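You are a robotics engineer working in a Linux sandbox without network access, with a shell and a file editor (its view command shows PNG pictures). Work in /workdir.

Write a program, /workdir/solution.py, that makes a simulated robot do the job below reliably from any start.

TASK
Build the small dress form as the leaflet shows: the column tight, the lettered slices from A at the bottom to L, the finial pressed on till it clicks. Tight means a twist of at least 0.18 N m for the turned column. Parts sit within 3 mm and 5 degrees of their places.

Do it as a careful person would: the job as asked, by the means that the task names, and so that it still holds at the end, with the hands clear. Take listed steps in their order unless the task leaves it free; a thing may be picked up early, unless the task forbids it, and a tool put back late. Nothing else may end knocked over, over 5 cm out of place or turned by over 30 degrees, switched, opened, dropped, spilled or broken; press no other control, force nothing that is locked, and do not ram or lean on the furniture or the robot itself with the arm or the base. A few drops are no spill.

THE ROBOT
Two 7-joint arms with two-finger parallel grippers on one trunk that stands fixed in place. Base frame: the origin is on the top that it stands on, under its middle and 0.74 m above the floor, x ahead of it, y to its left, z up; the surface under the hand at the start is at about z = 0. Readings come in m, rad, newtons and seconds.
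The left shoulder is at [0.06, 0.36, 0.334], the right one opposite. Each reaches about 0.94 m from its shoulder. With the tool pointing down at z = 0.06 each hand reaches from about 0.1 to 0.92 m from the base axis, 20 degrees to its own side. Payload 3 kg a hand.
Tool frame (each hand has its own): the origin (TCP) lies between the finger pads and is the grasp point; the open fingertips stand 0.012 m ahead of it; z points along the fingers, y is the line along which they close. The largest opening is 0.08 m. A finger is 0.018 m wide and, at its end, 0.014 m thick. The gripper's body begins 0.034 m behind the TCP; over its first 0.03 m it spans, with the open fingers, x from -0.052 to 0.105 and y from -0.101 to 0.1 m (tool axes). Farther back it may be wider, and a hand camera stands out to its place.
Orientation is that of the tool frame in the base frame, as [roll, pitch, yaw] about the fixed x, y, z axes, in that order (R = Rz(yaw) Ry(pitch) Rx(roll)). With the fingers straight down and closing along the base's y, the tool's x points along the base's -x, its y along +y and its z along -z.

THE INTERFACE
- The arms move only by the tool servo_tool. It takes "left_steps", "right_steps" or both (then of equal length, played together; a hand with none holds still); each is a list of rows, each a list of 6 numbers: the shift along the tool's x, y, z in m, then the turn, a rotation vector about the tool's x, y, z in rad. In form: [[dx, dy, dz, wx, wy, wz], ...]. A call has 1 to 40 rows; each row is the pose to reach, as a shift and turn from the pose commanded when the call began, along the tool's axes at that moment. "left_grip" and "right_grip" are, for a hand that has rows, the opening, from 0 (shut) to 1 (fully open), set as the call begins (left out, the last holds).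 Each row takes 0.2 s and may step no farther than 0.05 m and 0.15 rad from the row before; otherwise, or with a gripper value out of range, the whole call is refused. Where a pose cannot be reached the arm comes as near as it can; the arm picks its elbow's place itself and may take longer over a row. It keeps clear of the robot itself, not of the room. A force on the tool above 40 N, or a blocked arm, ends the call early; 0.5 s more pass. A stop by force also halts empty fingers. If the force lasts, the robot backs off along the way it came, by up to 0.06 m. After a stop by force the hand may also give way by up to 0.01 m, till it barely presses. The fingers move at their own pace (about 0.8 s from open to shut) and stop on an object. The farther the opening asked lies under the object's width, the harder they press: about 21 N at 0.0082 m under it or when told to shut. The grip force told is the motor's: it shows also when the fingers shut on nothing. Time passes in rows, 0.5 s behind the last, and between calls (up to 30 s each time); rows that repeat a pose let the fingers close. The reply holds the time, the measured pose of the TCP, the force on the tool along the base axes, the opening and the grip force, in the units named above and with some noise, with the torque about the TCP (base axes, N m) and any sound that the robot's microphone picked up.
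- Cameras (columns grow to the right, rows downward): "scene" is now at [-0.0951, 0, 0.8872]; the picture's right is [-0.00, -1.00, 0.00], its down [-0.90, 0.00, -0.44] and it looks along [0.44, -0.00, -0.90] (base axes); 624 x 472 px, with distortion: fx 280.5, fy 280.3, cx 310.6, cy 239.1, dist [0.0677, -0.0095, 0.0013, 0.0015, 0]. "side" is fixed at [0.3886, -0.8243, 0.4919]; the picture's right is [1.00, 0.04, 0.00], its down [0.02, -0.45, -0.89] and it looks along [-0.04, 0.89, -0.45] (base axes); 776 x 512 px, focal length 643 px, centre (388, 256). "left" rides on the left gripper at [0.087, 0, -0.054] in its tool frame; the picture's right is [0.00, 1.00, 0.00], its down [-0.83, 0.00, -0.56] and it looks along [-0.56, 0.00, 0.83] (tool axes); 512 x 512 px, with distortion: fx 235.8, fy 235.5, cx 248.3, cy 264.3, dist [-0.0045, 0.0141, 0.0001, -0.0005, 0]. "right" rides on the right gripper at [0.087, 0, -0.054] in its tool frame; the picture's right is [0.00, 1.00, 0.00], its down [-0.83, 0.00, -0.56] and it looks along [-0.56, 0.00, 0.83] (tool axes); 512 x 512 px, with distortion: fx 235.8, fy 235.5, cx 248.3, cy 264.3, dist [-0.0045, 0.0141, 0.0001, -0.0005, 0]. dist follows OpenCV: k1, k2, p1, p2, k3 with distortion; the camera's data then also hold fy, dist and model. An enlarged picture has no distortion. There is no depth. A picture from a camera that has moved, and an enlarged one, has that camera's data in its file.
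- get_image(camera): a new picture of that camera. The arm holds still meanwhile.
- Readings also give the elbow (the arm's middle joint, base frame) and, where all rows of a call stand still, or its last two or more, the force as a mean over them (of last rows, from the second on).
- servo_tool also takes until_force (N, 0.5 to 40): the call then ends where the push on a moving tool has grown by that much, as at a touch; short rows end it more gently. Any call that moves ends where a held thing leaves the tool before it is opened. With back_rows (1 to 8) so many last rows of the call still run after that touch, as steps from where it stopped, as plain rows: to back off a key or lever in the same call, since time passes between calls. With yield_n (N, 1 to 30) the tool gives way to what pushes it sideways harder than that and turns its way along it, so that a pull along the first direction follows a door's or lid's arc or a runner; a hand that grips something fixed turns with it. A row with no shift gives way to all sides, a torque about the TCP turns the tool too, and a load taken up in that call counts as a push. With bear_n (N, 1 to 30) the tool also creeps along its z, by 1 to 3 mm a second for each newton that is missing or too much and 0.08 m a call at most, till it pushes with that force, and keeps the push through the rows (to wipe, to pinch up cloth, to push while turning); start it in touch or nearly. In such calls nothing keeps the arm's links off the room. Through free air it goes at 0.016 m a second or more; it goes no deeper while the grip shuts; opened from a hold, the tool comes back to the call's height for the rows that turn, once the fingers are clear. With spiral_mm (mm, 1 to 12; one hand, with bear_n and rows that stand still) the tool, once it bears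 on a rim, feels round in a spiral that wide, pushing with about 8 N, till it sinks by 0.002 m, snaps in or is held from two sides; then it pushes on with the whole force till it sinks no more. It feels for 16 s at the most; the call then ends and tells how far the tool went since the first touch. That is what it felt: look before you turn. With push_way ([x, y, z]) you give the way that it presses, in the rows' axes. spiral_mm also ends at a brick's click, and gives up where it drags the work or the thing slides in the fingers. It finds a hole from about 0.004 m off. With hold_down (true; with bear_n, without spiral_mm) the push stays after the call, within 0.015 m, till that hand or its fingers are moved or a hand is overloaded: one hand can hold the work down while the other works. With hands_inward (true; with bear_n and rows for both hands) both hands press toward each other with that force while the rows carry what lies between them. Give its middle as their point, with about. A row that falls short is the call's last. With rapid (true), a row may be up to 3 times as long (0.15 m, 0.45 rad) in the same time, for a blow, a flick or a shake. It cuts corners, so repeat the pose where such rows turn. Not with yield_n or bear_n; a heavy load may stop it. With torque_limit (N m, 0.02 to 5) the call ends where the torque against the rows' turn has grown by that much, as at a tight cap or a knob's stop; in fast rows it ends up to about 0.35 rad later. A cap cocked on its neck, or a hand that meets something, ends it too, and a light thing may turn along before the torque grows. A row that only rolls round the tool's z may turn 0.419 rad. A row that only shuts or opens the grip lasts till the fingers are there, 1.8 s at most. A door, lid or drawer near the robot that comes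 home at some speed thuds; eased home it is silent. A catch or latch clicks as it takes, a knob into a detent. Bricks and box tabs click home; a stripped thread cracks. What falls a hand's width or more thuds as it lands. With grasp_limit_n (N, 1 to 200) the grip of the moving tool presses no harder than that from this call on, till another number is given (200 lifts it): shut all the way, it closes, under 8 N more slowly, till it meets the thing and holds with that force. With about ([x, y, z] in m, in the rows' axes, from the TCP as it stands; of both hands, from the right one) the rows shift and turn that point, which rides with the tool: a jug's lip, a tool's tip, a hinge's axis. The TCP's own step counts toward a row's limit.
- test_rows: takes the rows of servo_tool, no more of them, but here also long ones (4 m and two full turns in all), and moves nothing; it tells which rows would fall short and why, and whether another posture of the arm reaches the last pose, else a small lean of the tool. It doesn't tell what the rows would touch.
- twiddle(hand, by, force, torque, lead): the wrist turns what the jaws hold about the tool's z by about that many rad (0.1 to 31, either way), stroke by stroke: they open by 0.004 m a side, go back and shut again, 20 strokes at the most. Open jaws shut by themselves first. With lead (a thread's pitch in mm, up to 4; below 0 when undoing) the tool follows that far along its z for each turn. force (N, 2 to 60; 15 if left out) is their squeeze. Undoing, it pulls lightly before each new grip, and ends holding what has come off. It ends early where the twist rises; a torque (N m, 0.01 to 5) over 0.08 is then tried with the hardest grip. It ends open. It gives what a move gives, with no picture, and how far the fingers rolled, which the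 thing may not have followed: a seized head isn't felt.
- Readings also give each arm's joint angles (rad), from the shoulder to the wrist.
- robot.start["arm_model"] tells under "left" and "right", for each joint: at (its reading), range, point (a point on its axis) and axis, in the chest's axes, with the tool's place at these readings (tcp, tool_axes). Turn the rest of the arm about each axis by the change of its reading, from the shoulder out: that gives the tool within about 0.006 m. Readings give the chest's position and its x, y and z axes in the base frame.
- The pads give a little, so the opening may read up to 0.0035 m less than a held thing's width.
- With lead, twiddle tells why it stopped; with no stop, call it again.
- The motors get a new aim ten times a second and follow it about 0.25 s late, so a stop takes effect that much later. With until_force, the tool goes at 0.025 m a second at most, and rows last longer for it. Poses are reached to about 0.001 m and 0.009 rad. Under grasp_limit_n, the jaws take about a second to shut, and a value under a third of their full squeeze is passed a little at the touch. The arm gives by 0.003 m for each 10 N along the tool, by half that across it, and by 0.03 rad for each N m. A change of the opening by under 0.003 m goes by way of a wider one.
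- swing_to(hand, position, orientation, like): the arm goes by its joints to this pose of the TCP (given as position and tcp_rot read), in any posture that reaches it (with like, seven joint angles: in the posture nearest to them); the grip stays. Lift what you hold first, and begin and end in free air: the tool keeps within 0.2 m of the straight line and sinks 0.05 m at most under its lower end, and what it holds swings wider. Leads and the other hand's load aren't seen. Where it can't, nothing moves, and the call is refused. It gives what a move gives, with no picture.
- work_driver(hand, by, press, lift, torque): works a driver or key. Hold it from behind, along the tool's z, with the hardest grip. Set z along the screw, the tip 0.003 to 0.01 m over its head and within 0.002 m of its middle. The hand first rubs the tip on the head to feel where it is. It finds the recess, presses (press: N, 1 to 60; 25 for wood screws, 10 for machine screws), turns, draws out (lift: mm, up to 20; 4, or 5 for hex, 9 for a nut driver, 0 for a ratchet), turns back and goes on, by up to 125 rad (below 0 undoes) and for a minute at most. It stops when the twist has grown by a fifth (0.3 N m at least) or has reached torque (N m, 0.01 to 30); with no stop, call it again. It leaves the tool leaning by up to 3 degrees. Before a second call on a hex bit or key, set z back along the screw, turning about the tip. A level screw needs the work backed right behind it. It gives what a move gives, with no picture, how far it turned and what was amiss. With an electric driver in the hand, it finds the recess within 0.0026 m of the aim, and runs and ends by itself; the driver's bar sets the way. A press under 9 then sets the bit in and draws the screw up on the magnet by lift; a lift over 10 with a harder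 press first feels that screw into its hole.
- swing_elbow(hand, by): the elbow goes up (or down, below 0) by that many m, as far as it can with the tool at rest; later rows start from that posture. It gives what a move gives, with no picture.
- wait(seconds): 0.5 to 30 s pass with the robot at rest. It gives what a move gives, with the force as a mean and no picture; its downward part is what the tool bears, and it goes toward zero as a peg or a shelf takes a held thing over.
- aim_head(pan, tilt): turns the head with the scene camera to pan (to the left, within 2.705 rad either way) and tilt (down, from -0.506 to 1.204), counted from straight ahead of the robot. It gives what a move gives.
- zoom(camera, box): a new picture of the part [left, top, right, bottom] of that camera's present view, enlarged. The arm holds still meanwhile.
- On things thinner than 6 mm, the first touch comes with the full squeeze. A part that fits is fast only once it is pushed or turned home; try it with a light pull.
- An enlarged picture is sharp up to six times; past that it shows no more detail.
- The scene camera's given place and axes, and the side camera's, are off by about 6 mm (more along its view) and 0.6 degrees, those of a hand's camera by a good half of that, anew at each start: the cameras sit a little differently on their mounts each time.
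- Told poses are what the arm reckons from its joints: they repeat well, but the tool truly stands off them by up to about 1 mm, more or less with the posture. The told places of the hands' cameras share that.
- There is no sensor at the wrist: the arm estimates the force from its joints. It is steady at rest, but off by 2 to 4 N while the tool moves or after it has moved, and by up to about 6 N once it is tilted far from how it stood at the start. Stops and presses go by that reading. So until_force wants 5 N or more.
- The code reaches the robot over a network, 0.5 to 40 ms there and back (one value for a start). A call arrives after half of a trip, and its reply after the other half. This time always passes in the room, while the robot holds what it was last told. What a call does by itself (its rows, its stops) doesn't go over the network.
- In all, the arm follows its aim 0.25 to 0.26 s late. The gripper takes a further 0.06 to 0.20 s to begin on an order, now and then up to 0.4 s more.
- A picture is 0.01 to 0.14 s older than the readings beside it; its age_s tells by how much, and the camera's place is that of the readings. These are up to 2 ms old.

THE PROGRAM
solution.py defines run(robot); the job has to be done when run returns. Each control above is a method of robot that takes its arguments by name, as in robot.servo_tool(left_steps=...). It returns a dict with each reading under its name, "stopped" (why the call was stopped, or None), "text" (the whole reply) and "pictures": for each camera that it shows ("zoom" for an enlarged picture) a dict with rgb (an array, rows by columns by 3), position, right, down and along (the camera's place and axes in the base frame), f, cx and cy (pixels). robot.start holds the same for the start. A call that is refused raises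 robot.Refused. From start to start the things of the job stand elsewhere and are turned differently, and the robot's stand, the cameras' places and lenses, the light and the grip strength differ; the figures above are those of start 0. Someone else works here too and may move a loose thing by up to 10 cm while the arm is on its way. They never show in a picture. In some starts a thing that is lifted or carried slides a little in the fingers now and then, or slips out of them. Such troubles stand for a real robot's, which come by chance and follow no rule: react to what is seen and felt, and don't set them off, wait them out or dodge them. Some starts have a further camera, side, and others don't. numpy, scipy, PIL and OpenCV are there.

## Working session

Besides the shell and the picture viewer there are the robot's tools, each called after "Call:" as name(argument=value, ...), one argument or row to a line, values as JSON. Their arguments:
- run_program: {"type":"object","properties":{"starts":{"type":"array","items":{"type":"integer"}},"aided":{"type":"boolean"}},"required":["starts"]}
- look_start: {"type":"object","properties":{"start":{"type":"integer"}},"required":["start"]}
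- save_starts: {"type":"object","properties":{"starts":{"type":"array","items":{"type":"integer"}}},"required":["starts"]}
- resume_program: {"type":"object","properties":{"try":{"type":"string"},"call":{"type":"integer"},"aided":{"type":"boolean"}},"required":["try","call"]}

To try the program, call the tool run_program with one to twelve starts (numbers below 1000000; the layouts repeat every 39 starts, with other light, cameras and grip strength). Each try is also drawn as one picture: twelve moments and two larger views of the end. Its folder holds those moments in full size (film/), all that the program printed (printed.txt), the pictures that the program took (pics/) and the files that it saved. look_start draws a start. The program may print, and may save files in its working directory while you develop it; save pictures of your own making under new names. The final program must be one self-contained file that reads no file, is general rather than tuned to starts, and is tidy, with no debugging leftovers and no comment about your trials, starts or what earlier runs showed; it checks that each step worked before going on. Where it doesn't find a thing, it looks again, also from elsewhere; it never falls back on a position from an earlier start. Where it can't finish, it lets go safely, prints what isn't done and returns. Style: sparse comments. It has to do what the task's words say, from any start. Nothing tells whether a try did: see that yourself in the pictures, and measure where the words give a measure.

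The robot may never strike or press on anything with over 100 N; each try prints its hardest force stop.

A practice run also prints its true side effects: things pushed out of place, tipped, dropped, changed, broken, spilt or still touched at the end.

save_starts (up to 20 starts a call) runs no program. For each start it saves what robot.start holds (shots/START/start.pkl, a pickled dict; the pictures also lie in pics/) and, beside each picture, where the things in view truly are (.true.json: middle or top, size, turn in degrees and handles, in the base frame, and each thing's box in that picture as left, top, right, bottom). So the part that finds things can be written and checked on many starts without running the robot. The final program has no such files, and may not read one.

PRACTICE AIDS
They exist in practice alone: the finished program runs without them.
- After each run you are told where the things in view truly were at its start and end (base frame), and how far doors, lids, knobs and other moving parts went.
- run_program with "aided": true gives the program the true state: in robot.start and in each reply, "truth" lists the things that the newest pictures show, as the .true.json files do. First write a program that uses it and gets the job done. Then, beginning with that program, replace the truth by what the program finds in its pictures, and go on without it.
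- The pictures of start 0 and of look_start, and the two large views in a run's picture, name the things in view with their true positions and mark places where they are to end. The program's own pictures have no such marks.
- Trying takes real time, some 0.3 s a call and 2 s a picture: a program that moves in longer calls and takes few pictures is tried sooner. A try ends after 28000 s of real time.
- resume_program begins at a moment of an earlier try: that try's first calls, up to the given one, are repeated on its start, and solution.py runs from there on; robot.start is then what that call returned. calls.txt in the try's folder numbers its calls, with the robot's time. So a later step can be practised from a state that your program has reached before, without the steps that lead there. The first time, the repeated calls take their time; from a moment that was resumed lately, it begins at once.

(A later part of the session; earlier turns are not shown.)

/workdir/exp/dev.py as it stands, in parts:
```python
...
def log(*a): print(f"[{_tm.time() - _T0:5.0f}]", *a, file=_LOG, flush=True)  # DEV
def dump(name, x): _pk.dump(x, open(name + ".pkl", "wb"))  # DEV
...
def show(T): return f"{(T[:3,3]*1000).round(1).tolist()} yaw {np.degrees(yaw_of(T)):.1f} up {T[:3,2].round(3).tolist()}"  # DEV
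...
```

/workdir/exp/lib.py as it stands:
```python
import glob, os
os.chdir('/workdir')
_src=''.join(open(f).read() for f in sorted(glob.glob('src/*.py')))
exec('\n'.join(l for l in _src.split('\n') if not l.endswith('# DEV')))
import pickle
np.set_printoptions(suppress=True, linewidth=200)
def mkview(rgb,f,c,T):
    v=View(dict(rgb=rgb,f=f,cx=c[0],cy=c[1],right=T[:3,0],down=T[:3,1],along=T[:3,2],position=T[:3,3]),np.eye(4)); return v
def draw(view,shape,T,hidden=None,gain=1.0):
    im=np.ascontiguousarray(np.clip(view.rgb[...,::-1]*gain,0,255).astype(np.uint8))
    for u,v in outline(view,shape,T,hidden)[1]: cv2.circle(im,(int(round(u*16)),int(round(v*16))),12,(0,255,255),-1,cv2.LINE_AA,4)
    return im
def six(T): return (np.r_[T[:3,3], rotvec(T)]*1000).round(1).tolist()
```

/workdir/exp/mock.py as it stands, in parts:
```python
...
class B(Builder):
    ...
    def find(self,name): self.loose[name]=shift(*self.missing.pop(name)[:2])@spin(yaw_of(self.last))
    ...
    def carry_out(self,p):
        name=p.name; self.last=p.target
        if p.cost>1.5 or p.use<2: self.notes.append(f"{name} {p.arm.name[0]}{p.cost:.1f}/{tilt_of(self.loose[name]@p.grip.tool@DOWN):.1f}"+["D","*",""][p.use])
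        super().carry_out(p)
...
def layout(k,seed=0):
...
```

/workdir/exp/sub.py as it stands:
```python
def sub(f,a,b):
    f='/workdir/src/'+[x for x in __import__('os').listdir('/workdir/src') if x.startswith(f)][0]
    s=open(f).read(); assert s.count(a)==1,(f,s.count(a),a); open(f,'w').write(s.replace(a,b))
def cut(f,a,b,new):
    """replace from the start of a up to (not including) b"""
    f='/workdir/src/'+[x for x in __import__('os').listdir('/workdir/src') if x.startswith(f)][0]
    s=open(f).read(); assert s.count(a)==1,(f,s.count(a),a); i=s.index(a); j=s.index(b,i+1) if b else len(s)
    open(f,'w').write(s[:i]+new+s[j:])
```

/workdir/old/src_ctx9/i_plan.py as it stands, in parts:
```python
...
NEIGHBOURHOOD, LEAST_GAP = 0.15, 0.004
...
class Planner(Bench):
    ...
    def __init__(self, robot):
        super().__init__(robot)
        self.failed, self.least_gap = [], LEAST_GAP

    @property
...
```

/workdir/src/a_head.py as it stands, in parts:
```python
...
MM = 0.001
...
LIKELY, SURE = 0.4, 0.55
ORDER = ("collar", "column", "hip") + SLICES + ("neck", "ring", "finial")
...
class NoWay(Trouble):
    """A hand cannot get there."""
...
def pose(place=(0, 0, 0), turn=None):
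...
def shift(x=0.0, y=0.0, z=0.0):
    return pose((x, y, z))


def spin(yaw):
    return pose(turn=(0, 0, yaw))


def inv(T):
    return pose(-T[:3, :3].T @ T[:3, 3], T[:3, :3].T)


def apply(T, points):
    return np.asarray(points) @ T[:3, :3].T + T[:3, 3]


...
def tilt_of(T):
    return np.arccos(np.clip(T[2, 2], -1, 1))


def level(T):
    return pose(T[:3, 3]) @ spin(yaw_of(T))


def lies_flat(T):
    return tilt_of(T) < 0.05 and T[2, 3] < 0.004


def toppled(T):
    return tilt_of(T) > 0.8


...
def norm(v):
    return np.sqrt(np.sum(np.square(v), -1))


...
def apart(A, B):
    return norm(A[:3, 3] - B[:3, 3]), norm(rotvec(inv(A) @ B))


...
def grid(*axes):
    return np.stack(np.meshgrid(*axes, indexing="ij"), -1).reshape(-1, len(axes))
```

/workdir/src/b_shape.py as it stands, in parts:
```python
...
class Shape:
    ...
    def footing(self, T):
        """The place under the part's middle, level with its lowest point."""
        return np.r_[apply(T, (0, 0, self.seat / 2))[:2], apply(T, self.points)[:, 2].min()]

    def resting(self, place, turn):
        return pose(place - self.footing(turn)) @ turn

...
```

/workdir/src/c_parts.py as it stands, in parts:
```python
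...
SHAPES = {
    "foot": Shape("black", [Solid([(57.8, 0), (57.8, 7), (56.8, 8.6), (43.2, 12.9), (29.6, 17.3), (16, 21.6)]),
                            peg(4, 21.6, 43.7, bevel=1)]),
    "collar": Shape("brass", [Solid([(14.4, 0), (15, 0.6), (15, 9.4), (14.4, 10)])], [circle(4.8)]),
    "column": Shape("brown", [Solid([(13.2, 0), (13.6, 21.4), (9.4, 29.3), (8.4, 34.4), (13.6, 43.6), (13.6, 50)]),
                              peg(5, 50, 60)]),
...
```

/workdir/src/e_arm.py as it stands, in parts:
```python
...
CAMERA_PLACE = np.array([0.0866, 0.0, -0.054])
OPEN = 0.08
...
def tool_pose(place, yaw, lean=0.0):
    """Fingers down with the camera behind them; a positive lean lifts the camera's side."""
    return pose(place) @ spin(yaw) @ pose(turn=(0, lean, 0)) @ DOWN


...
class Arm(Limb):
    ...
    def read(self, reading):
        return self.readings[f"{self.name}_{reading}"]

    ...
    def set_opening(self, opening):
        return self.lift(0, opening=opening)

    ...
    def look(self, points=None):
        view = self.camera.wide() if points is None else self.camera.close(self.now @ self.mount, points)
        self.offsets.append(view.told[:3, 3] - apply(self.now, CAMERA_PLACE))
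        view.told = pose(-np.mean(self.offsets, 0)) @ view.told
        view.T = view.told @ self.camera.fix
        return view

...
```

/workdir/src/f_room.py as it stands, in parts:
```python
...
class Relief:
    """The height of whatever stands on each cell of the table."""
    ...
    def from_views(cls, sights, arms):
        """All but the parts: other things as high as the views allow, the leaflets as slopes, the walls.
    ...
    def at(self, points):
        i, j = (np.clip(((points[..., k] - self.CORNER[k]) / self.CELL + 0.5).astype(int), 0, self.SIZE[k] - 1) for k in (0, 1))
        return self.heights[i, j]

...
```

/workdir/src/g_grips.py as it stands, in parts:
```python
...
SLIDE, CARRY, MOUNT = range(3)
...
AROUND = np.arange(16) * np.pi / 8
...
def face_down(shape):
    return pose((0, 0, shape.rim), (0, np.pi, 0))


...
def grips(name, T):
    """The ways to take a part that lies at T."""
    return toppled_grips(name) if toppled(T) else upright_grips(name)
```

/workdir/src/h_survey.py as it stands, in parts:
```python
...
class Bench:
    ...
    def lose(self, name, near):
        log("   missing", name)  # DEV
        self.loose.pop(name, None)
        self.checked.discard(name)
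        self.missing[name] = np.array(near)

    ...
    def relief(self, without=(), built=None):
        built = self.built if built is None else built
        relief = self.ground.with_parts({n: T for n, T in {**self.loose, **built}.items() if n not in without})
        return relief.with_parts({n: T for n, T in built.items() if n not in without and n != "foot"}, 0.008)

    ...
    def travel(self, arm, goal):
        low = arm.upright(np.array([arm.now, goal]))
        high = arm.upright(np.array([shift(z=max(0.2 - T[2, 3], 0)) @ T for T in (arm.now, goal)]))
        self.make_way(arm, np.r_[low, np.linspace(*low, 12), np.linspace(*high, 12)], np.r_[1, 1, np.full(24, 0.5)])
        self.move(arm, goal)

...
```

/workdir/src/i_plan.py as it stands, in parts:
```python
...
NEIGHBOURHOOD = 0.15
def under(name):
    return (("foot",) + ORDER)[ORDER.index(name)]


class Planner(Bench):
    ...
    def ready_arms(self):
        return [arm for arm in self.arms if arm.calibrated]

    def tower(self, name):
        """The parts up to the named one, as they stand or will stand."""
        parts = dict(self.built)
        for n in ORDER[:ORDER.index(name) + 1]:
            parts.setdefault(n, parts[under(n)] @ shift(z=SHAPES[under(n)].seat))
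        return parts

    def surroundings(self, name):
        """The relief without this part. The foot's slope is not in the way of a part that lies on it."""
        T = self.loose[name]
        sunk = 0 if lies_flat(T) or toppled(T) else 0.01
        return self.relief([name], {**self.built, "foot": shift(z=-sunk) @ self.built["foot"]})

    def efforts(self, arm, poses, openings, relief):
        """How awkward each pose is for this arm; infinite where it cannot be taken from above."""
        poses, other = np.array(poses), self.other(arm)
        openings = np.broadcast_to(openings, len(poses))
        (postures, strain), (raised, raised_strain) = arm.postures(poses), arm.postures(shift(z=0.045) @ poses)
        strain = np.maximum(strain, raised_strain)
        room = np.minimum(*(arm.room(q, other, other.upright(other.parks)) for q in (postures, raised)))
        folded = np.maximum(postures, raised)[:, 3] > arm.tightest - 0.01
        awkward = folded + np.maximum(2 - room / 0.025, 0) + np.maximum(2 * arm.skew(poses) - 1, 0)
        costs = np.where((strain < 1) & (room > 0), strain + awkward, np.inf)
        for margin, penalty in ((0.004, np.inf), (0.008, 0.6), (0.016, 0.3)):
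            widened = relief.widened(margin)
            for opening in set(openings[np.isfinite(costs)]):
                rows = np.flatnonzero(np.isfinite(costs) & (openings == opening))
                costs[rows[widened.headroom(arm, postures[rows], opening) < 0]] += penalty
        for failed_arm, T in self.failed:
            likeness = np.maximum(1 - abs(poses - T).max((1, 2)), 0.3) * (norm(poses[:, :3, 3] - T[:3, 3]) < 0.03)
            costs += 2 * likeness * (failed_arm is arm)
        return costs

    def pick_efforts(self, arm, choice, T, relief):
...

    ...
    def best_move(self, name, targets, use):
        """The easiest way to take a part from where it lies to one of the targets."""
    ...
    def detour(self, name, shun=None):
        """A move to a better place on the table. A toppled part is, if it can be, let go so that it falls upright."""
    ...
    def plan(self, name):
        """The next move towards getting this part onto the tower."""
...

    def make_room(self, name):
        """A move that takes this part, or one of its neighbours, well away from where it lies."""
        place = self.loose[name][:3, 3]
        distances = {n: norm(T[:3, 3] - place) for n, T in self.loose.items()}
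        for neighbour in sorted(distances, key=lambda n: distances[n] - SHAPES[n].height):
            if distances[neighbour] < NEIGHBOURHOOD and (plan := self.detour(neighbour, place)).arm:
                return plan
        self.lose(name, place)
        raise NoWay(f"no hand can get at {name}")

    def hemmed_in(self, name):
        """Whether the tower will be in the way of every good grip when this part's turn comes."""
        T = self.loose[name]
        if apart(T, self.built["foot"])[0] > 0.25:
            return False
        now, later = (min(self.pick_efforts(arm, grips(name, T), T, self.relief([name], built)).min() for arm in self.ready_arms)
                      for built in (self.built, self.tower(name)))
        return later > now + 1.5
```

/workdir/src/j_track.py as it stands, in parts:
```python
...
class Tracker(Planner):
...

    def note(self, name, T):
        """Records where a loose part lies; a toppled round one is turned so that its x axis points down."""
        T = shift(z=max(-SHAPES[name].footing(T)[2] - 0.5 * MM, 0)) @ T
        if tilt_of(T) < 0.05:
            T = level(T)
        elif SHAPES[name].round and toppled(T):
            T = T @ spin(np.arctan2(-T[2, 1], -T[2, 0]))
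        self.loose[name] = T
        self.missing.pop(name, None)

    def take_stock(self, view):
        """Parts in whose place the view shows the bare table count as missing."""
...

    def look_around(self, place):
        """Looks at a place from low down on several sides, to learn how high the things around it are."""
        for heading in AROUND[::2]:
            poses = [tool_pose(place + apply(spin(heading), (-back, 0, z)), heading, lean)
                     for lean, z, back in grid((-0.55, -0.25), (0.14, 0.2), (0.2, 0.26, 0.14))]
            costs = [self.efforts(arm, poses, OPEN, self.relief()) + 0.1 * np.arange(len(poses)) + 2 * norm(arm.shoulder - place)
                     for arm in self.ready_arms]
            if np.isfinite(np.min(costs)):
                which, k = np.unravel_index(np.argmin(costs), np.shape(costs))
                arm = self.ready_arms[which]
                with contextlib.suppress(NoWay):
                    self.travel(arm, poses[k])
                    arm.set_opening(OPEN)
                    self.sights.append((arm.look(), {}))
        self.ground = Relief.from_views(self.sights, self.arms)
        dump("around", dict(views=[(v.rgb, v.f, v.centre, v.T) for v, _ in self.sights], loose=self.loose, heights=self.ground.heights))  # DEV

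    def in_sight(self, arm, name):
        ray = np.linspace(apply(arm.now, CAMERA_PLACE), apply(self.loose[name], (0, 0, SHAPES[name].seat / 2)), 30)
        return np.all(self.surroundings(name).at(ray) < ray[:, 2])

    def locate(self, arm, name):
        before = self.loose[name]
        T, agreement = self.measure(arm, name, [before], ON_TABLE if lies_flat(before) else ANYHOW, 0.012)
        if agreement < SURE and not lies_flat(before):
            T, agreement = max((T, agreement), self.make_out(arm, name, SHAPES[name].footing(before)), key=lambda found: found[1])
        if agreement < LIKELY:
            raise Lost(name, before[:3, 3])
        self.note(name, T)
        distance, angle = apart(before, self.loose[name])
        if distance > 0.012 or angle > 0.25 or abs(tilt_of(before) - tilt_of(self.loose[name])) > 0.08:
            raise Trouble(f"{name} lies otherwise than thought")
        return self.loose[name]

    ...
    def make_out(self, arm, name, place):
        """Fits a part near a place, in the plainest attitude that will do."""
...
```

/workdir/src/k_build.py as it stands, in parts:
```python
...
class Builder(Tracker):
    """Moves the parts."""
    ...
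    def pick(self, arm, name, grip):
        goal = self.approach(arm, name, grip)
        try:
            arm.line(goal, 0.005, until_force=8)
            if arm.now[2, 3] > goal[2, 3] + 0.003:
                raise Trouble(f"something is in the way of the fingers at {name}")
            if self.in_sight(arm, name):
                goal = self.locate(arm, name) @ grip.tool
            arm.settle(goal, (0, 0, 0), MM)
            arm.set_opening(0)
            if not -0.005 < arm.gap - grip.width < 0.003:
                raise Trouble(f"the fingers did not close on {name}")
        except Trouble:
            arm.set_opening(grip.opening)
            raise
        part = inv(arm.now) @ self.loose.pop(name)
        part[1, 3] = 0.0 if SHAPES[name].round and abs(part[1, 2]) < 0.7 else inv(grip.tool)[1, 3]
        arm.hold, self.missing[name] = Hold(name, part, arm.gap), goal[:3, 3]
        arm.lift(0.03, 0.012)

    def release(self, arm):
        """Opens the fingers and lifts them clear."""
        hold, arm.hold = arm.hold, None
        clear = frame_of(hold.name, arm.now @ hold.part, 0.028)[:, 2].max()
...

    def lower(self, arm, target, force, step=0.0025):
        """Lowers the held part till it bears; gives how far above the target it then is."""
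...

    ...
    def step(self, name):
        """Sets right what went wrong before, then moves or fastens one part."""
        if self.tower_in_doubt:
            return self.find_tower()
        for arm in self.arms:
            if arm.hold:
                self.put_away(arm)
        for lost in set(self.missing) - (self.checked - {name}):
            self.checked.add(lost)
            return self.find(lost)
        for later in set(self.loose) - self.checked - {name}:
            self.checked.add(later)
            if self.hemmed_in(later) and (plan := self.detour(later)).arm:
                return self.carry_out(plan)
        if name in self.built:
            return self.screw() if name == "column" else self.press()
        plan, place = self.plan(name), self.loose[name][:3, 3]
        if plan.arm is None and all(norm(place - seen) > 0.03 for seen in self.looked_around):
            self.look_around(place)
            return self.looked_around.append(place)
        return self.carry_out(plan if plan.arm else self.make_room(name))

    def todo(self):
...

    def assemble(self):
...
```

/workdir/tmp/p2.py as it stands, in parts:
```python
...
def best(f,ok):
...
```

View /tmp/a.png

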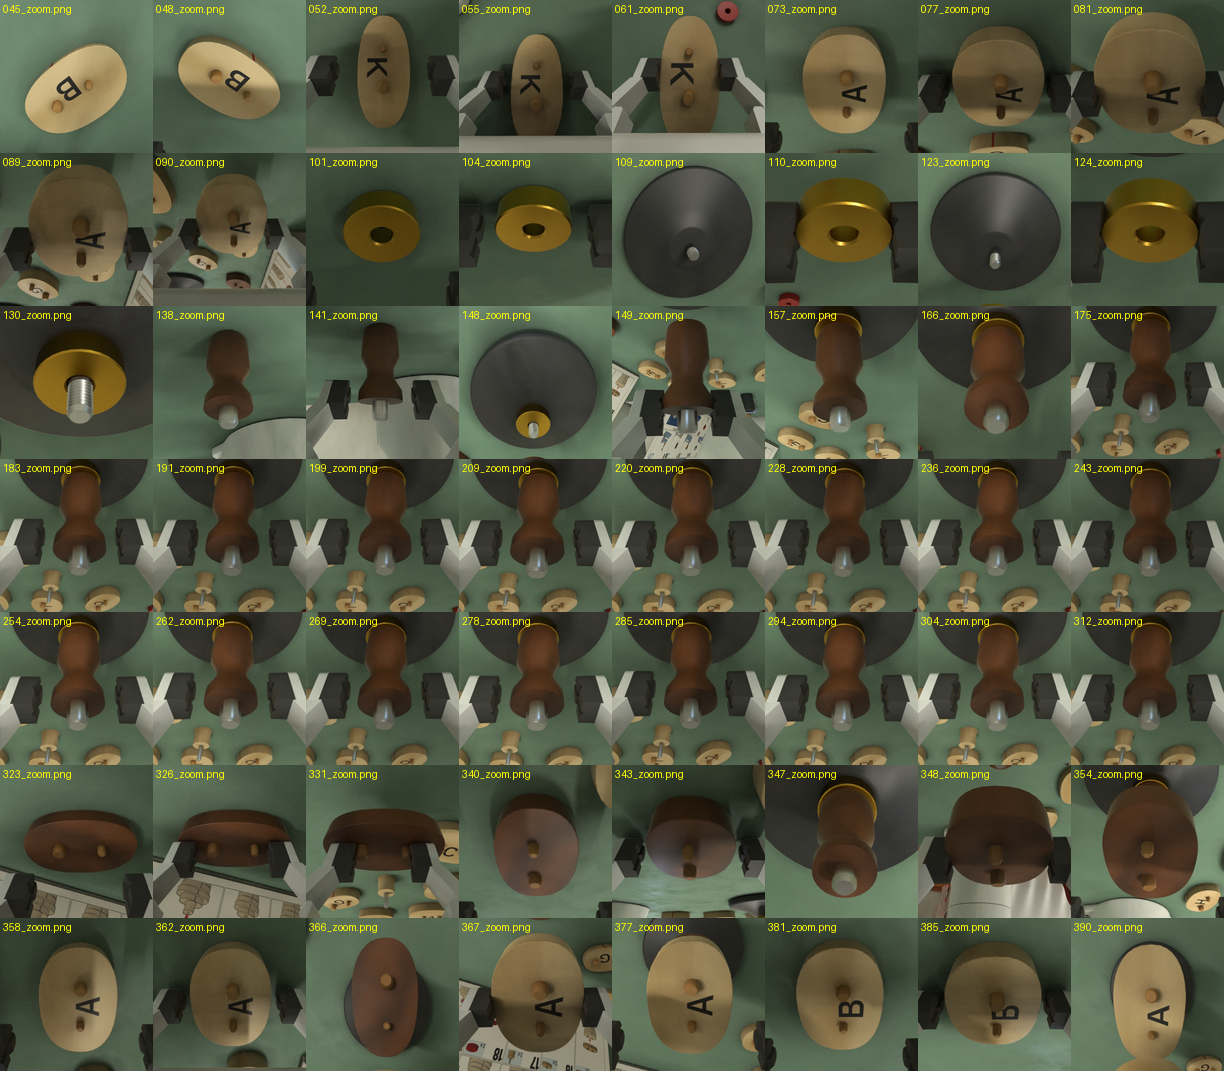

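```bash
cd /workdir; grep -n "flat" src/b_shape.py; sed -n 1,125p src/h_survey.py; ls src exp | tr '\n' ' '; cat build.sh
```

```text
65:        self.round, self.flat = self.body.half == 1, self.rim < 0.015
# ---------------------------------------------------------------- finding things

ON_TABLE = (0.01, 0.01, 0.0005, 0.004, 0.004, 0.3)


def frame_of(name, T, margin):
    """Points that a picture of this part should take in."""
    return (apply(T, SHAPES[name].points)[:, None] + margin * np.r_[np.eye(3), -np.eye(3)]).reshape(-1, 3)


class Bench:
    """Both arms, and what is known of the table."""

    def __init__(self, robot):
        self.robot = robot
        self.readings, self.sounds = dict(robot.start), set()
        self.arms = [Arm(robot, name, self.readings, self.sounds) for name in HANDS]
        self.head = Camera(robot, "scene")
        self.ground, self.sights = Relief.unknown(self.arms), []
        self.loose, self.built, self.missing = {}, {}, {}
        self.checked = set()

    def lose(self, name, near):
        log("   missing", name)  # DEV
        self.loose.pop(name, None)
        self.checked.discard(name)
        self.missing[name] = np.array(near)

    def other(self, arm):
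        return self.arms[arm is self.arms[0]]

    def relief(self, without=(), built=None):
        built = self.built if built is None else built
        relief = self.ground.with_parts({n: T for n, T in {**self.loose, **built}.items() if n not in without})
        return relief.with_parts({n: T for n, T in built.items() if n not in without and n != "foot"}, 0.008)

    def router(self, arm):
        return Router(arm, self.other(arm), self.relief())

    def rise(self, arm, height):
        stops = self.router(arm).stops_over(arm.now, arm.posture)
        if stops and arm.now[2, 3] < height - 0.01:
            arm.go(min(stops, key=lambda stop: stop.cost + 4 * max(height - stop.pose[2, 3], 0)).pose)
        arm.raise_elbow()

    def make_way(self, arm, postures, weights=1.0):
        """Parks the other arm where it leaves most room for these postures."""
        other = self.other(arm)
        gaps = arm.gaps(postures, other, np.r_[[other.posture], other.upright(other.parks)])
        crowding = np.max(norm(np.maximum(0.08 - gaps.min(2), 0)).T * weights, 1)
        for k in np.argsort(crowding.round(3), kind="stable"):
            if crowding[k] > crowding[0] - 0.003:
                return
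            with contextlib.suppress(NoWay):
                return self.move(other, other.parks[k - 1])

    def move(self, arm, goal):
        router = self.router(arm)
        for _ in range(4):
            start, *stops = router.route(goal)
            if start.pose[2, 3] > arm.now[2, 3] + 0.005:
                arm.go(start.pose)
                arm.raise_elbow()
            if all(router.swing(stop) for stop in stops):
                if stops[-1].pose[2, 3] > goal[2, 3] + 0.005:
                    arm.go(goal)
                return
        raise NoWay(f"the {arm.name} hand finds no clear way")

    def travel(self, arm, goal):
        low = arm.upright(np.array([arm.now, goal]))
        high = arm.upright(np.array([shift(z=max(0.2 - T[2, 3], 0)) @ T for T in (arm.now, goal)]))
        self.make_way(arm, np.r_[low, np.linspace(*low, 12), np.linspace(*high, 12)], np.r_[1, 1, np.full(24, 0.5)])
        self.move(arm, goal)

    def spot(self, arm, view, known):
        """Looks closer at each unexplained patch in a wide view: a list of (name, pose, agreement, view)."""
        todo = [p for p in patches(view, known) if any(may_be(n, p) for n in SHAPES)]
        found = []
        while todo:
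            first = min(todo, key=lambda p: p[2][1])[2]
            group = [p for p in todo if abs(p[2][0] - first[0]) < 0.12 and p[2][1] - first[1] < 0.2]
            todo = [p for p in todo if not any(p is q for q in group)]
            close = arm.look(np.concatenate([np.c_[p[2] + circle(0.02 + 0.75 * p[1] ** 0.5), np.full(24, 0.01)] for p in group]))
            for patch in group:
                fits = identify(close, patch, [n for n in SHAPES if may_be(n, patch)])
                log("   patch", patch[0], round(patch[1] * 1e6), patch[2].round(3), {n: round(f[1], 2) for n, f in fits.items()})  # DEV
                if fits:
                    name = max(fits, key=lambda n: fits[n][1])
                    found.append((name, *fits[name], close))
        return found

    def kit_middle(self):
        """How far to the side the wooden parts lie, as the head sees it."""
        for pan in (None, 0.0, 0.7, -0.7):
            if pan is not None:
                self.robot.aim_head(pan=pan, tilt=1.1)
            sides = [middle[1] for colour, size, middle, _ in patches(self.head.wide(), {}) if colour == "tan" and size > 1e-3]
            if len(sides) >= 3:
                return float(np.median(sides))
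        return 0.0

    def overlook(self, x, y):
        """Takes the nearer hand high over this place, and the other one out of its sight."""
        arm, other = self.arms[int(y < 0)], self.arms[int(y >= 0)]
        if other.side * other.now[1, 3] < 0.3:
            with contextlib.suppress(NoWay):
                self.travel(other, other.parks[0])
        row = grid([x], arm.shoulder[1] + np.linspace(-0.6, 0.6, 61))
        sides = row[self.ground.at(row) < Relief.WALL, 1]
        self.travel(arm, tool_pose((x, np.clip(y, sides.min() + 0.16, sides.max() - 0.16), 0.44), 0, 0.4))
        return arm

    def survey(self):
        for arm in self.arms:
            self.rise(arm, 0.36)
        middle = self.kit_middle()
        # The head's bracket turns with it.
        self.robot.aim_head(pan=0.0, tilt=1.1)
        best, views = {}, []
        for count, (x, side) in enumerate(((0.42, 0), (0.42, 0.3), (0.42, -0.3), (0.5, 0.3), (0.5, -0.3),
                                           (0.34, 0.12), (0.34, -0.12), (0.42, 0.5), (0.42, -0.5))):
            sure = {n: found[0] for n, found in best.items() if found[1] > SURE}
            if count >= 3 and len(sure) == len(SHAPES) or count >= 5 and len(best) == len(SHAPES):
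                break
exp: ar.py base.py cal1.py calsets.py caltest.py ck.py col.py conv.py dbg.py dbg6.py dev.py drift.py e1.py e2.py e3.py e4.py e5.py e6.py fin.py flip.py ko.py land.py lay.py leaf.py lean.py letters.py lib.py mock.py plan_test.py probe.py relief_view.py shapes.py slope.py sub.py sv.py sv2.py svcheck.py t1.py t2.py t3.py where.py why.py why2.py  src: a_head.py b_shape.py c_parts.py d_view.py e_arm.py f_room.py g_grips.py h_survey.py i_plan.py j_track.py k_build.py #!/bin/bash
# usage: ./build.sh [extra files...]   (dev build);  ./build.sh final
if [ "$1" = final ]; then
  cat src/*.py | grep -v '# DEV$' > solution.py
else
  cat src/*.py exp/dev.py "$@" > solution.py
fi
python3 -m pyflakes solution.py 2>/dev/null; python3 -c "import ast;ast.parse(open('solution.py').read())"; wc -l solution.py
```

```bash
cd /workdir; python3 - <<'E'
exec(open('/workdir/exp/sub.py').read())
cut('j','    def look_around(self, place):','        self.ground = Relief.from_views(self.sights, self.arms)\n        dump(','''    def take_post(self, poses, extras, place):
        """Takes an open hand to the easiest of these poses for a look at the place; gives its arm."""
        costs = [self.efforts(arm, poses, OPEN, self.relief()) + extras + 2 * norm(arm.shoulder - place) for arm in self.ready_arms]
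        if not np.isfinite(np.min(costs)):
            raise NoWay("no hand can look there")
        which, k = np.unravel_index(np.argmin(costs), np.shape(costs))
        arm = self.ready_arms[which]
        self.travel(arm, poses[k])
        arm.set_opening(OPEN)
        return arm

    def look_around(self, place):
        """Looks at a place from low down on several sides, to learn how high the things around it are."""
        for heading in AROUND[::2]:
            poses = [tool_pose(place + apply(spin(heading), (-back, 0, z)), heading, lean)
                     for lean, z, back in grid((-0.55, -0.25), (0.14, 0.2), (0.2, 0.26, 0.14))]
            with contextlib.suppress(NoWay):
                self.sights.append((self.take_post(poses, 0.1 * np.arange(len(poses)), place).look(), {}))
''')
cut('j','    def in_sight(self, arm, name):','    def locate(self','''    def in_sight(self, name, poses):
        """From which of the tool's poses the camera sees a loose part."""
        rays = np.linspace([apply(T, CAMERA_PLACE) for T in poses], apply(self.loose[name], (0, 0, SHAPES[name].seat / 2)), 30)
        return np.all(self.surroundings(name).at(rays) < rays[..., 2], 0)

    def look_closely(self, name):
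        """Makes a fallen part out from close by, each time from another side."""
        place = SHAPES[name].footing(self.loose[name])
        ways = grid((0.08, 0.13, 0.2), (0, 0.06, 0.12), AROUND[::2])
        poses = [tool_pose(place + apply(spin(yaw), (-back, 0, z)), yaw) for z, back, yaw in ways]
        arm = self.take_post(poses, 10 * norm(ways[:, :2]) + 3 * ~self.in_sight(name, poses), place)
        self.failed.append((arm, arm.now))
        T, agreement = self.make_out(arm, name, place)
        if agreement > LIKELY:
            self.note(name, T)

''')
sub('j','''                    self.ground = Relief.from_views(self.sights, self.arms)
                return self.checked.discard(name)''','''                    self.ground = Relief.from_views(self.sights, self.arms)
                if not lies_flat(best[0]):
                    with contextlib.suppress(NoWay):
                        self.look_closely(name)
                return self.checked.discard(name)''')
cut('j','    def note(self, name, T):','        self.loose[name] = T\n','''    def note(self, name, T):
        """Records where a loose part lies; a toppled round one is turned so that its x axis points down."""
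        shape = SHAPES[name]
        T = shift(z=max(-shape.footing(T)[2] - 0.5 * MM, 0)) @ T
        if shape.round and shape.flat and T[2, 2] < 0:
            T = T @ face_down(shape)
        if tilt_of(T) < 0.05:
            T = level(T)
        elif shape.round and toppled(T):
            T = T @ spin(np.arctan2(-T[2, 1], -T[2, 0]))
''')
sub('k','if self.in_sight(arm, name):','if self.in_sight(name, [arm.now])[0]:')
E
cat > exp/slope2.py <<'E'
import sys; sys.path.insert(0,'/workdir/exp')
from mock import *
def job(a):
    n,upto=a; b=layout(25)[0]; out=[]
    if upto:
        b.built=b.tower(upto)
        for m in b.built: b.loose.pop(m,None)
    F=b.built['foot']; S=SHAPES[n]
    for r in (0.0,0.022,0.03,0.04,0.05,0.06,0.075):
        if (r<S.radius+(0.016 if upto else 0.005)) and not (r==0 and n=='collar') or r>0.058+S.radius-0.008: continue
        row=[]
        for h in AROUND[::4]+0.4:
            tilt=0 if r==0 else 0.31 if r<0.057 else min(0.31,np.arctan(0.008/(r+S.radius-0.057)))
            z=0.0216 if r==0 else 0.0216-(r-0.016)*0.3186 if r<0.057 else 0.0086-(r-0.057)*np.tan(tilt)
            b.note(n,pose(F[:3,3])@spin(h)@pose((r,0,z),(0,tilt,0)))
            p=b.plan(n); row.append(f"{p.cost:.1f}"+({0:'D',1:'*',2:'',None:''}[p.use]))
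        out.append(f"{n} r={r} "+' '.join(row))
    return '\n'.join(out)
with Pool(6) as P: print('\n'.join(P.map(job,[('collar',None),('hip','column'),('C','B'),('H','G'),('L','K'),('ring','neck')])))
E
time python3 exp/slope2.py
```

```text
collar r=0.0 0.6 0.6 0.6 0.6
collar r=0.022 0.4 0.5 0.9 0.3
collar r=0.03 0.4 0.5 0.8 0.3
collar r=0.04 0.4 0.5 0.8 0.3
collar r=0.05 0.4 0.5 0.8 0.3
collar r=0.06 0.4 0.5 0.8 0.3
hip r=0.06 0.6 0.7 1.8 0.5
hip r=0.075 0.9 1.6 1.5 1.0
C r=0.06 8.1* 4.1 9.6* 4.5
C r=0.075 7.4* 3.8 7.7* 3.7
H r=0.06 8.2* 4.7 10.1* 3.9
H r=0.075 7.5* 3.8 7.8* 3.1
L r=0.05 inf inf inf inf
L r=0.06 inf 7.5* inf 7.4*
L r=0.075 7.1* 3.8 8.5* 2.2
ring r=0.03 inf inf inf inf
ring r=0.04 inf inf inf inf
ring r=0.05 inf 9.6D inf inf
ring r=0.06 inf 9.6D inf inf
real	0m29.931s
user	0m50.590s
sys	0m2.448s
```

```bash
cd /workdir; python3 - <<'E'
exec(open('/workdir/exp/sub.py').read())
sub('i','''        self.failed, self.least_gap = [], LEAST_GAP
''','''        self.failed, self.least_gap, self.buried = [], LEAST_GAP, None
''')
s=open('src/i_plan.py').read()
i=s.index('    def make_room(self, name):')
s=s[:i]+'''    def make_room(self, name):
        """A move that takes this part, or one of its neighbours, well away from where it lies."""
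        place = self.loose[name][:3, 3]
        distances = {n: norm(T[:2, 3] - place[:2]) for n, T in self.loose.items()}
        for neighbour in sorted(distances, key=lambda n: distances[n] - SHAPES[n].height):
            if distances[neighbour] < NEIGHBOURHOOD and (plan := self.detour(neighbour, place)).arm:
                return plan
        # As a last resort the stacked parts come off again, one at a time.
        top_is_free = "hip" in self.built and all(T[2, 3] < self.built["hip"][2, 3] for T in self.loose.values())
        if (self.least_gap == 0 or name == self.buried) and top_is_free and self.hemmed_in(name):
            top, T = self.built.popitem()
            self.loose[top], self.buried = T, name
            return self.make_room(name)
        self.lose(name, place)
        self.least_gap = 0
        raise NoWay(f"no hand can get at {name}")

    def hemmed_in(self, name):
        """Whether the tower will be in the way of every good grip when this part's turn comes."""
        T = self.loose[name]
        if apart(T, self.built["foot"])[0] > 0.25:
            return False
        stand = {n: part for n, part in self.built.items() if n in ("foot", "collar", "column")}
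        bare, later = (min(self.pick_efforts(arm, grips(name, T), T, self.relief([name], built)).min() for arm in self.ready_arms)
                       for built in (stand, self.tower(name)))
        return later > bare + 1.5


'''
open('src/i_plan.py','w').write(s)
sub('k','''        for later in set(self.loose) - self.checked - {name}:
''','''        if self.buried in self.loose and self.hemmed_in(self.buried):
            return self.carry_out(self.make_room(self.buried))
        self.buried = None
        for later in set(self.loose) - self.checked - {name}:
''')
E
cat > exp/dig.py <<'E'
import sys; sys.path.insert(0,'/workdir/exp')
from mock import *
def job(a):
    k,n,r,h,topple=a; b=layout(k)[0]; t0=time.process_time()
    b.built=b.tower(under(n))
    for m in b.built: b.loose.pop(m,None)
    F=b.built['foot']; S=SHAPES[n]; b.checked=set(ORDER)
    T=pose(F[:3,3])@spin(h)@pose((r,0,0.0216-(r-0.016)*0.3186),(0,0.31,0)) if r<0.057 else pose(F[:3,3])@spin(h)@shift(r)
    if topple: T=S.resting(T[:3,3],spin(h+1)@pose(turn=(0,np.pi/2,0)))
    b.note(n,T); where=b.loose[n].copy(); find=b.find
    def f(name):
        if name==n and norm(b.missing[n]-where[:3,3])<0.01: b.note(n,where); b.checked.discard(n)
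        else: find(name)
    b.find=f
    try: b.assemble()
    except Trouble as t: b.notes.append('STOP '+str(t))
    return f"{a} todo {b.todo()} cpu {time.process_time()-t0:.0f}: "+' '.join(b.notes)[:420]
with Pool(6) as P: print('\n'.join(P.map(job,[(25,'ring',0.035,0.4,0),(3,'ring',0.05,3.5,0),(6,'L',0.05,2,0),(10,'finial',0.068,0,1),(20,'neck',0.075,0.3,1),(13,'J',0.056,0,0)])))
E
time python3 exp/dig.py; cat mkresume.py; cat exp/e6.py | head -40
```

```text
Trying again: no hand can get at L.
Trying again: no hand can get at ring.
Trying again: no hand can get at neck.
Trying again: no hand can get at neck.
Trying again: no hand can get at neck.
Trying again: no hand can get at neck.
Trying again: no hand can get at neck.
Trying again: no hand can get at neck.
Trying again: no hand can get at neck.
Trying again: no hand can get at neck.
Trying again: no hand can get at neck.
Trying again: no hand can get at neck.
Trying again: no hand can get at neck.
Trying again: no hand can get at neck.
Trying again: no hand can get at neck.
Trying again: no hand can get at neck.
Trying again: no hand can get at neck.
Trying again: no hand can get at neck.
Trying again: no hand can get at neck.
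Trying again: no hand can get at neck.
Trying again: no hand can get at neck.
Trying again: no hand can get at neck.
Trying again: no hand can get at finial.
Trying again: no hand can get at finial.
Trying again: no hand can get at finial.
Trying again: no hand can get at finial.
Trying again: no hand can get at finial.
Trying again: no hand can get at finial.
Trying again: no hand can get at finial.
Trying again: no hand can get at finial.
Trying again: no hand can get at finial.
Trying again: no hand can get at finial.
Trying again: no hand can get at finial.
Trying again: no hand can get at finial.
Trying again: no hand can get at finial.
Trying again: no hand can get at finial.
Trying again: no hand can get at finial.
Trying again: no hand can get at finial.
Trying again: no hand can get at finial.
Trying again: no hand can get at finial.
Trying again: no hand can get at finial.
Trying again: no hand can get at finial.
Trying again: no hand can get at ring.
Trying again: no hand can get at ring.
Trying again: no hand can get at ring.
Trying again: no hand can get at ring.
Trying again: no hand can get at ring.
Trying again: no hand can get at ring.
Trying again: no hand can get at ring.
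Trying again: no hand can get at ring.
Trying again: no hand can get at ring.
Trying again: no hand can get at ring.
Trying again: no hand can get at ring.
Trying again: no hand can get at ring.
Trying again: no hand can get at ring.
Trying again: no hand can get at ring.
Trying again: no hand can get at ring.
Trying again: no hand can get at ring.
Trying again: no hand can get at ring.
Trying again: no hand can get at ring.
Trying again: no hand can get at ring.
Trying again: no hand can get at ring.
Trying again: no hand can get at J.
(25, 'ring', 0.035, 0.4, 0) todo ['ring', 'finial'] cpu 35: LOOK [ring: no hand can get at ring] [ring: no hand can get at ring] [ring: no hand can get at ring] [ring: no hand can get at ring] [ring: no hand can get at ring] [ring: no hand can get at ring] [ring: no hand can get at ring] [ring: no hand can get at ring] [ring: no hand can get at ring] [ring: no hand can get at ring] [ring: no hand can get at ring] [ring: no hand can get at ring] [ring: no hand can get at ring]
(3, 'ring', 0.05, 3.5, 0) todo [] cpu 6: LOOK [ring: no hand can get at ring] ring l11.8/1.1D ring r2.4/0.4
(6, 'L', 0.05, 2, 0) todo [] cpu 4: LOOK [L: no hand can get at L] L l8.2/1.1*
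(10, 'finial', 0.068, 0, 1) todo ['finial'] cpu 27: LOOK [finial: no hand can get at finial] [finial: no hand can get at finial] [finial: no hand can get at finial] [finial: no hand can get at finial] [finial: no hand can get at finial] [finial: no hand can get at finial] [finial: no hand can get at finial] [finial: no hand can get at finial] [finial: no hand can get at finial] [finial: no hand can get at finial] [finial: no hand can get at finial] [finial: no hand ca
(20, 'neck', 0.075, 0.3, 1) todo ['neck', 'ring', 'finial'] cpu 28: LOOK [neck: no hand can get at neck] [neck: no hand can get at neck] [neck: no hand can get at neck] [neck: no hand can get at neck] [neck: no hand can get at neck] [neck: no hand can get at neck] [neck: no hand can get at neck] [neck: no hand can get at neck] [neck: no hand can get at neck] [neck: no hand can get at neck] [neck: no hand can get at neck] [neck: no hand can get at neck] [neck: no hand can get at neck]
(13, 'J', 0.056, 0, 0) todo [] cpu 47: LOOK L r5.1/0.4* [J: no hand can get at J] I r0.6/0.0* H l0.6/0.0* G l0.6/0.0* F r0.5/0.0* E l0.5/0.0* D r0.3/0.0* C l0.3/0.0* J r6.1/0.7*
#!/usr/bin/env python3
"""mkresume.py RUN TIME [extra.py]: builds solution.py that resumes from the checkpoint nearest to TIME; prints the call number."""
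import sys, glob, pickle, zlib, base64, subprocess
run, t = sys.argv[1], float(sys.argv[2])
f = min(glob.glob(f'runs/{run}/ck_*.pkl'), key=lambda f: abs(float(f.split('ck_')[1][:-4]) - t))
t = float(f.split('ck_')[1][:-4])
calls = [l.split() for l in open(f'runs/{run}/calls.txt')]
call = min((c for c in calls if c[3] != 'zoom'), key=lambda c: abs(float(c[1]) - t))
import cv2
ck = pickle.load(open(f, 'rb')); sv = pickle.load(open(f'runs/{run}/survey.pkl', 'rb'))
ck['sights'] = [((cv2.imencode('.jpg', v[0], [1, 95])[1],) + v[1:], sv['loose']) for v in sv['views']]
blob = base64.b64encode(zlib.compress(pickle.dumps(ck), 9)).decode()
open('tmp/resume.py', 'w').write(f'''
def restore(robot):
    import base64, zlib
    s = _pk.loads(zlib.decompress(base64.b64decode("{blob}")))
    spy(robot)
    if "left_position" not in robot.start or "right_position" not in robot.start:
        robot.start.update(robot.wait(seconds=0.5))
    robot.start.setdefault("pictures", {{}})
    robot.start.setdefault("arm_model", {{n: dict(point=[a["shoulder"] - robot.start["chest position"]], range=a["ranges"]) for n, a in zip(HANDS, s["arms"])}})
    b = Builder(robot)
    b.ground = Relief(s.pop("heights"))
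    for arm, a in zip(b.arms, s.pop("arms")):
        arm.camera.fix, arm.offsets, arm.calibrated, arm.aim = a["fix"], a["offsets"], a["calibrated"], a["aim"]
        arm.hold = a["hold"] and Hold(*a["hold"])
    s["sights"] = [(View(dict(rgb=cv2.imdecode(j, 1), f=f, cx=c[0], cy=c[1], right=T[:3,0], down=T[:3,1], along=T[:3,2], position=T[:3,3]), np.eye(4)), k) for (j, f, c, T), k in s["sights"]]
    vars(b).update(s)
    return b
def run(robot):
    b = restore(robot)
    try:
        b.assemble()
    except Trouble as trouble:
        print(trouble)
    b.stand_clear(); print('todo', b.todo())
    print("real", round(_tm.time() - _T0), "cpu", round(_tm.process_time()))
''')
subprocess.run(['./build.sh', 'tmp/resume.py'] + sys.argv[3:])
print('checkpoint', t, 'call', call)
def run(robot):
    spy(robot)
    b = Builder(robot); arm=b.arms[0]
    def foot():
        arm.look(); log(truth_of('foot'), truth_of('collar'))
    def roll(by, step, **o):
        n=int(np.ceil(abs(by)/step)); T=pose(arm.now[:3,3],arm.aim[:3,:3])
        return arm.follow([T@spin(by*k/n) for k in range(1,n+1)], **o)
    log(arm.posture)
    roll(-3.2-arm.posture[6] if False else (arm.posture[6]-1.6), 0.4); log(arm.posture)
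    arm.set_opening(0)
    roll(1.0,0.4); roll(1.0,0.2); roll(2.5,0.4); log(arm.posture); foot()
    arm.set_opening(0.04); roll(-4.5,0.4); arm.set_opening(0)
    for k in range(9):
        roll(0.3,0.05); foot()
    log('bear')
    for k in range(4):
        roll(0.2,0.03,bear_n=20); foot()
    arm.set_opening(0.04)
    roll(0.2,0.05)
    roll(-0.2,0.05)
real	1m25.247s
user	2m29.337s
sys	0m6.204s
```

```bash
cd /workdir; sed -n 1,105p src/b_shape.py | grep -n "" | sed -n '1,30p;56,105p' | cut -d: -f2-
```

```text
# ---------------------------------------------------------------- shapes of the parts

class Solid:
    """An outline swept upward along a profile of (scale, height) pairs; lengths in mm."""
    SIDES = 64

    def __init__(self, profile, outline=(1, 1, 1, 2), x=0.0):
        self.half, self.front, self.back, self.power = outline
        self.profile = np.array(profile, float) * MM
        self.at = np.array([x * MM, 0.0])
        angles = np.arange(self.SIDES + 1) * 2 * np.pi / self.SIDES
        rays = np.c_[np.cos(angles) * self.half, np.sin(angles) * (self.front + self.back) / 2]
        self.curve = rays / self.gauge(rays)[:, None]
        self.tangent = unit(self.curve[np.r_[1:self.SIDES + 1, 1]] - self.curve[np.r_[-2, :self.SIDES]])

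    def gauge(self, xy):
        depth = np.where(xy[..., 1] < 0, self.front, self.back)
        return (abs(xy[..., 0] / self.half) ** self.power + abs(xy[..., 1] / depth) ** self.power) ** (1 / self.power)

    def surface(self, level, side):
        level, side = np.broadcast_arrays(level, side)
        scale, z = (np.interp(level, np.arange(len(self.profile)), c) for c in self.profile.T)
        x, y = (np.interp(side, np.arange(self.SIDES + 1), c) for c in self.curve.T)
        return np.stack([self.at[0] + scale * x, scale * y, z], -1)

    def rings(self):
        return self.surface(np.arange(len(self.profile))[:, None], np.arange(self.SIDES + 1))

    def holds(self, points):
        scale, z = self.profile.T

class Shape:
    """A part: its solids, the lines on its top face, and the height at which the next part sits."""

    def __init__(self, colour, solids, marks=(), bevel=0.0):
        self.colour, self.solids, self.body = colour, solids, solids[0]
        self.rim = self.body.profile[-1, 1]
        self.seat = self.rim + bevel * MM
        self.height = max(s.profile[-1, 1] for s in solids)
        self.round, self.flat = self.body.half == 1, self.rim < 0.015
        self.radius = self.body.half * self.body.profile[:, 0].max()
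        self.points = np.concatenate([s.rings()[:, :-1:4].reshape(-1, 3) for s in solids])
        self.bands = [np.r_[a, b][::2] for s in solids for a, b in zip(s.rings(), s.rings()[1:])]
        self.marks = [np.c_[np.reshape(m, (-1, 2)) * MM, np.full(np.size(m) // 2, self.rim)] for m in marks]
        points, ways = [np.zeros((0, 3))], [np.zeros((0, 3))]
        for mark in self.marks:
            for a, b in zip(mark, np.roll(mark, -1, 0)):
                n = max(1, int(norm(b - a) / (1.3 * MM)))
                points.append(a + (b - a) * ((np.arange(n) + 1) / (n + 1))[:, None])
                ways.append(np.tile(unit(b - a), (n, 1)))
        self.mark_edges = np.concatenate(points), np.concatenate(ways)

    def footing(self, T):
        """The place under the part's middle, level with its lowest point."""
        return np.r_[apply(T, (0, 0, self.seat / 2))[:2], apply(T, self.points)[:, 2].min()]

    def resting(self, place, turn):
        return pose(place - self.footing(turn)) @ turn

    def hides(self, points, eye):
        steps = (0.8 + 0.6 * np.arange(44) + 0.04 * np.arange(44) ** 2) * MM
        steps = steps + np.maximum(norm(points) - norm(self.points).max(), 0)[:, None]
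        trail = points[:, None] + unit(eye - points)[:, None] * steps[..., None]
        return np.any([s.holds(trail).any(1) for s in self.solids], 0)

    def edges(self, eye):
        found = [self.mark_edges]
        for solid in self.solids:
            level, side, ways = solid.edges(eye)
            found.append((solid.surface(level, side), ways))
        points, ways = (np.concatenate(column) for column in zip(*found))
        seen = ~self.hides(points, eye)
        return points[seen], ways[seen]


def circle(radius):
    angles = np.arange(24) * np.pi / 12
    return radius * np.c_[np.cos(angles), np.sin(angles)]
```

```bash
cd /workdir; python3 - <<'E'
exec(open('/workdir/exp/sub.py').read())
cut('i','    def surroundings(self, name):','    def efforts(self','''    def stuck(self, name):
        return self.least_gap == 0 or name == self.buried

    def surroundings(self, name, built=None):
        """The relief without this part. The fingers may touch the foot's slope if the part lies on it, or if nothing else helps."""
        T, built = self.loose[name], built or self.built
        sunk = 0.01 if self.stuck(name) or not (lies_flat(T) or toppled(T)) else 0
        return self.relief([name], {**built, "foot": shift(z=-sunk) @ built["foot"]})

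''')
sub('i','if (self.least_gap == 0 or name == self.buried) and top_is_free','if self.stuck(name) and top_is_free')
sub('i','T, self.relief([name], built)).min() for arm in self.ready_arms)\n                       for built in (stand','T, self.surroundings(name, built)).min() for arm in self.ready_arms)\n                       for built in (stand')
E
time python3 exp/dig.py | grep -v "^Trying"; sed -n '/^def checkpoint/,/^def [a-z]*(/p' exp/dev.py
```

```text
(25, 'ring', 0.035, 0.4, 0) todo [] cpu 56: LOOK [ring: no hand can get at ring] neck l1.2/0.0* [ring: the left hand fell short] [neck: the left hand fell short] L r0.6/0.0* K l0.6/0.0* J r0.3/0.0* I r0.3/0.0* H l0.6/0.0* G l0.6/0.0* F r0.6/0.0* E r0.6/0.0* D r0.3/0.0* C l0.3/0.0* B r0.3/0.0* A r0.3/0.0* hip r0.7/0.0* ring r1.8/0.5*
(3, 'ring', 0.05, 3.5, 0) todo [] cpu 7: LOOK [ring: no hand can get at ring] ring l11.8/1.1D ring r2.4/0.4
(6, 'L', 0.05, 2, 0) todo [] cpu 5: LOOK [L: no hand can get at L] L l8.2/1.1*
(10, 'finial', 0.068, 0, 1) todo [] cpu 55: LOOK [finial: no hand can get at finial] ring l0.6/0.0* neck r1.2/0.0* L r0.6/0.0* K l0.6/0.0* J r0.6/0.0* I r0.6/0.0* H l0.6/0.0* G r0.5/0.0* F l0.6/0.0* E l0.6/0.0* D l0.3/0.0* C r0.3/0.0* B l0.4/0.0* A l0.4/0.0* hip r1.3/0.0* finial l14.6/0.0*
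(20, 'neck', 0.075, 0.3, 1) todo [] cpu 46: LOOK [neck: no hand can get at neck] L r0.6/0.0* K l0.6/0.0* J r0.6/0.0* I l0.6/0.0* H r0.6/0.0* G l0.6/0.0* F l0.6/0.0* E l0.6/0.0* D l0.2/0.0* C r0.3/0.0* B r0.3/0.0* A r0.3/0.0* neck r5.0/0.5* finial l2.4/0.5
(13, 'J', 0.056, 0, 0) todo [] cpu 46: LOOK L r5.1/0.4* [J: no hand can get at J] I r0.6/0.0* H l0.6/0.0* G l0.6/0.0* F r0.5/0.0* E l0.5/0.0* D r0.3/0.0* C l0.3/0.0* J r6.1/0.7*
def checkpoint(b, name):  # DEV
    t = b.readings["time"]  # DEV
    log("STEP", name, "t", t)  # DEV
    dump(f"ck_{t:.1f}", dict(loose=b.loose, built=b.built, missing=b.missing, checked=b.checked, unfastened=b.unfastened, tower_in_doubt=b.tower_in_doubt, heights=b.ground.heights.astype(np.float16), arms=[dict(fix=a.camera.fix, offsets=a.offsets, calibrated=a.calibrated, hold=a.hold and tuple(a.hold), aim=a.aim, shoulder=a.shoulder, ranges=a.ranges) for a in b.arms]))  # DEV
real	1m53.344s
user	3m38.121s
sys	0m4.250s
```

```bash
cd /workdir; cat > exp/bury.py <<'E'
_step = Builder.step
def _place(b, n, r, topple=False):
    F = b.built["foot"]; targets = []
    for h in (1.57, -1.57, 3.14, 2.4, -2.4):
        T = pose(F[:3, 3]) @ spin(h) @ (pose((r, 0, 0.0226 - (r - 0.016) * 0.3186), (0, 0.31, 0)) if r < 0.057 else shift(r))
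        if topple:
            targets += [(SHAPES[n].resting(T[:3, 3] + apply(spin(h), (0, -0.011 * s, 0.002)), spin(h + s * np.pi / 2) @ pose(turn=(0, 0.95, 0)) @ spin(y)), 0) for y in AROUND[::2] for s in (1, -1)]
        else:
            targets += [(T @ spin(y), 0) for y in AROUND[::2]]
    b.built["foot"] = shift(z=-0.01) @ F
    plan = b.best_move(n, targets, CARRY)
    b.built["foot"] = F
    arm = plan.arm
    b.pick(arm, n, plan.grip)
    b.travel(arm, shift(z=0.06) @ plan.target @ inv(arm.hold.part))
    b.lower(arm, plan.target, 7, 0.004); b.release(arm)
    b.lose(n, plan.target[:3, 3]); b.find(n); b.checked.add(n)
    log("PLACED", n, show(plan.target), "found", show(b.loose[n]))
def step(b, name):
    y = b.built["foot"][1, 3]; done = vars(b).setdefault("_done", set())
    jobs = {"hip": ("ring", 0.04)} if -0.075 < y < -0.05 else {"hip": ("finial", 0.078, True)} if y < -0.11 else {"collar": ("collar", 0.032), "hip": ("L", 0.048)} if -0.008 < y < 0.015 else {}
    if name in jobs and name not in done:
        done.add(name)
        return _place(b, *jobs[name])
    return _step(b, name)
Builder.step = step
E
./build.sh exp/bury.py
```

```text
2148 solution.py
```

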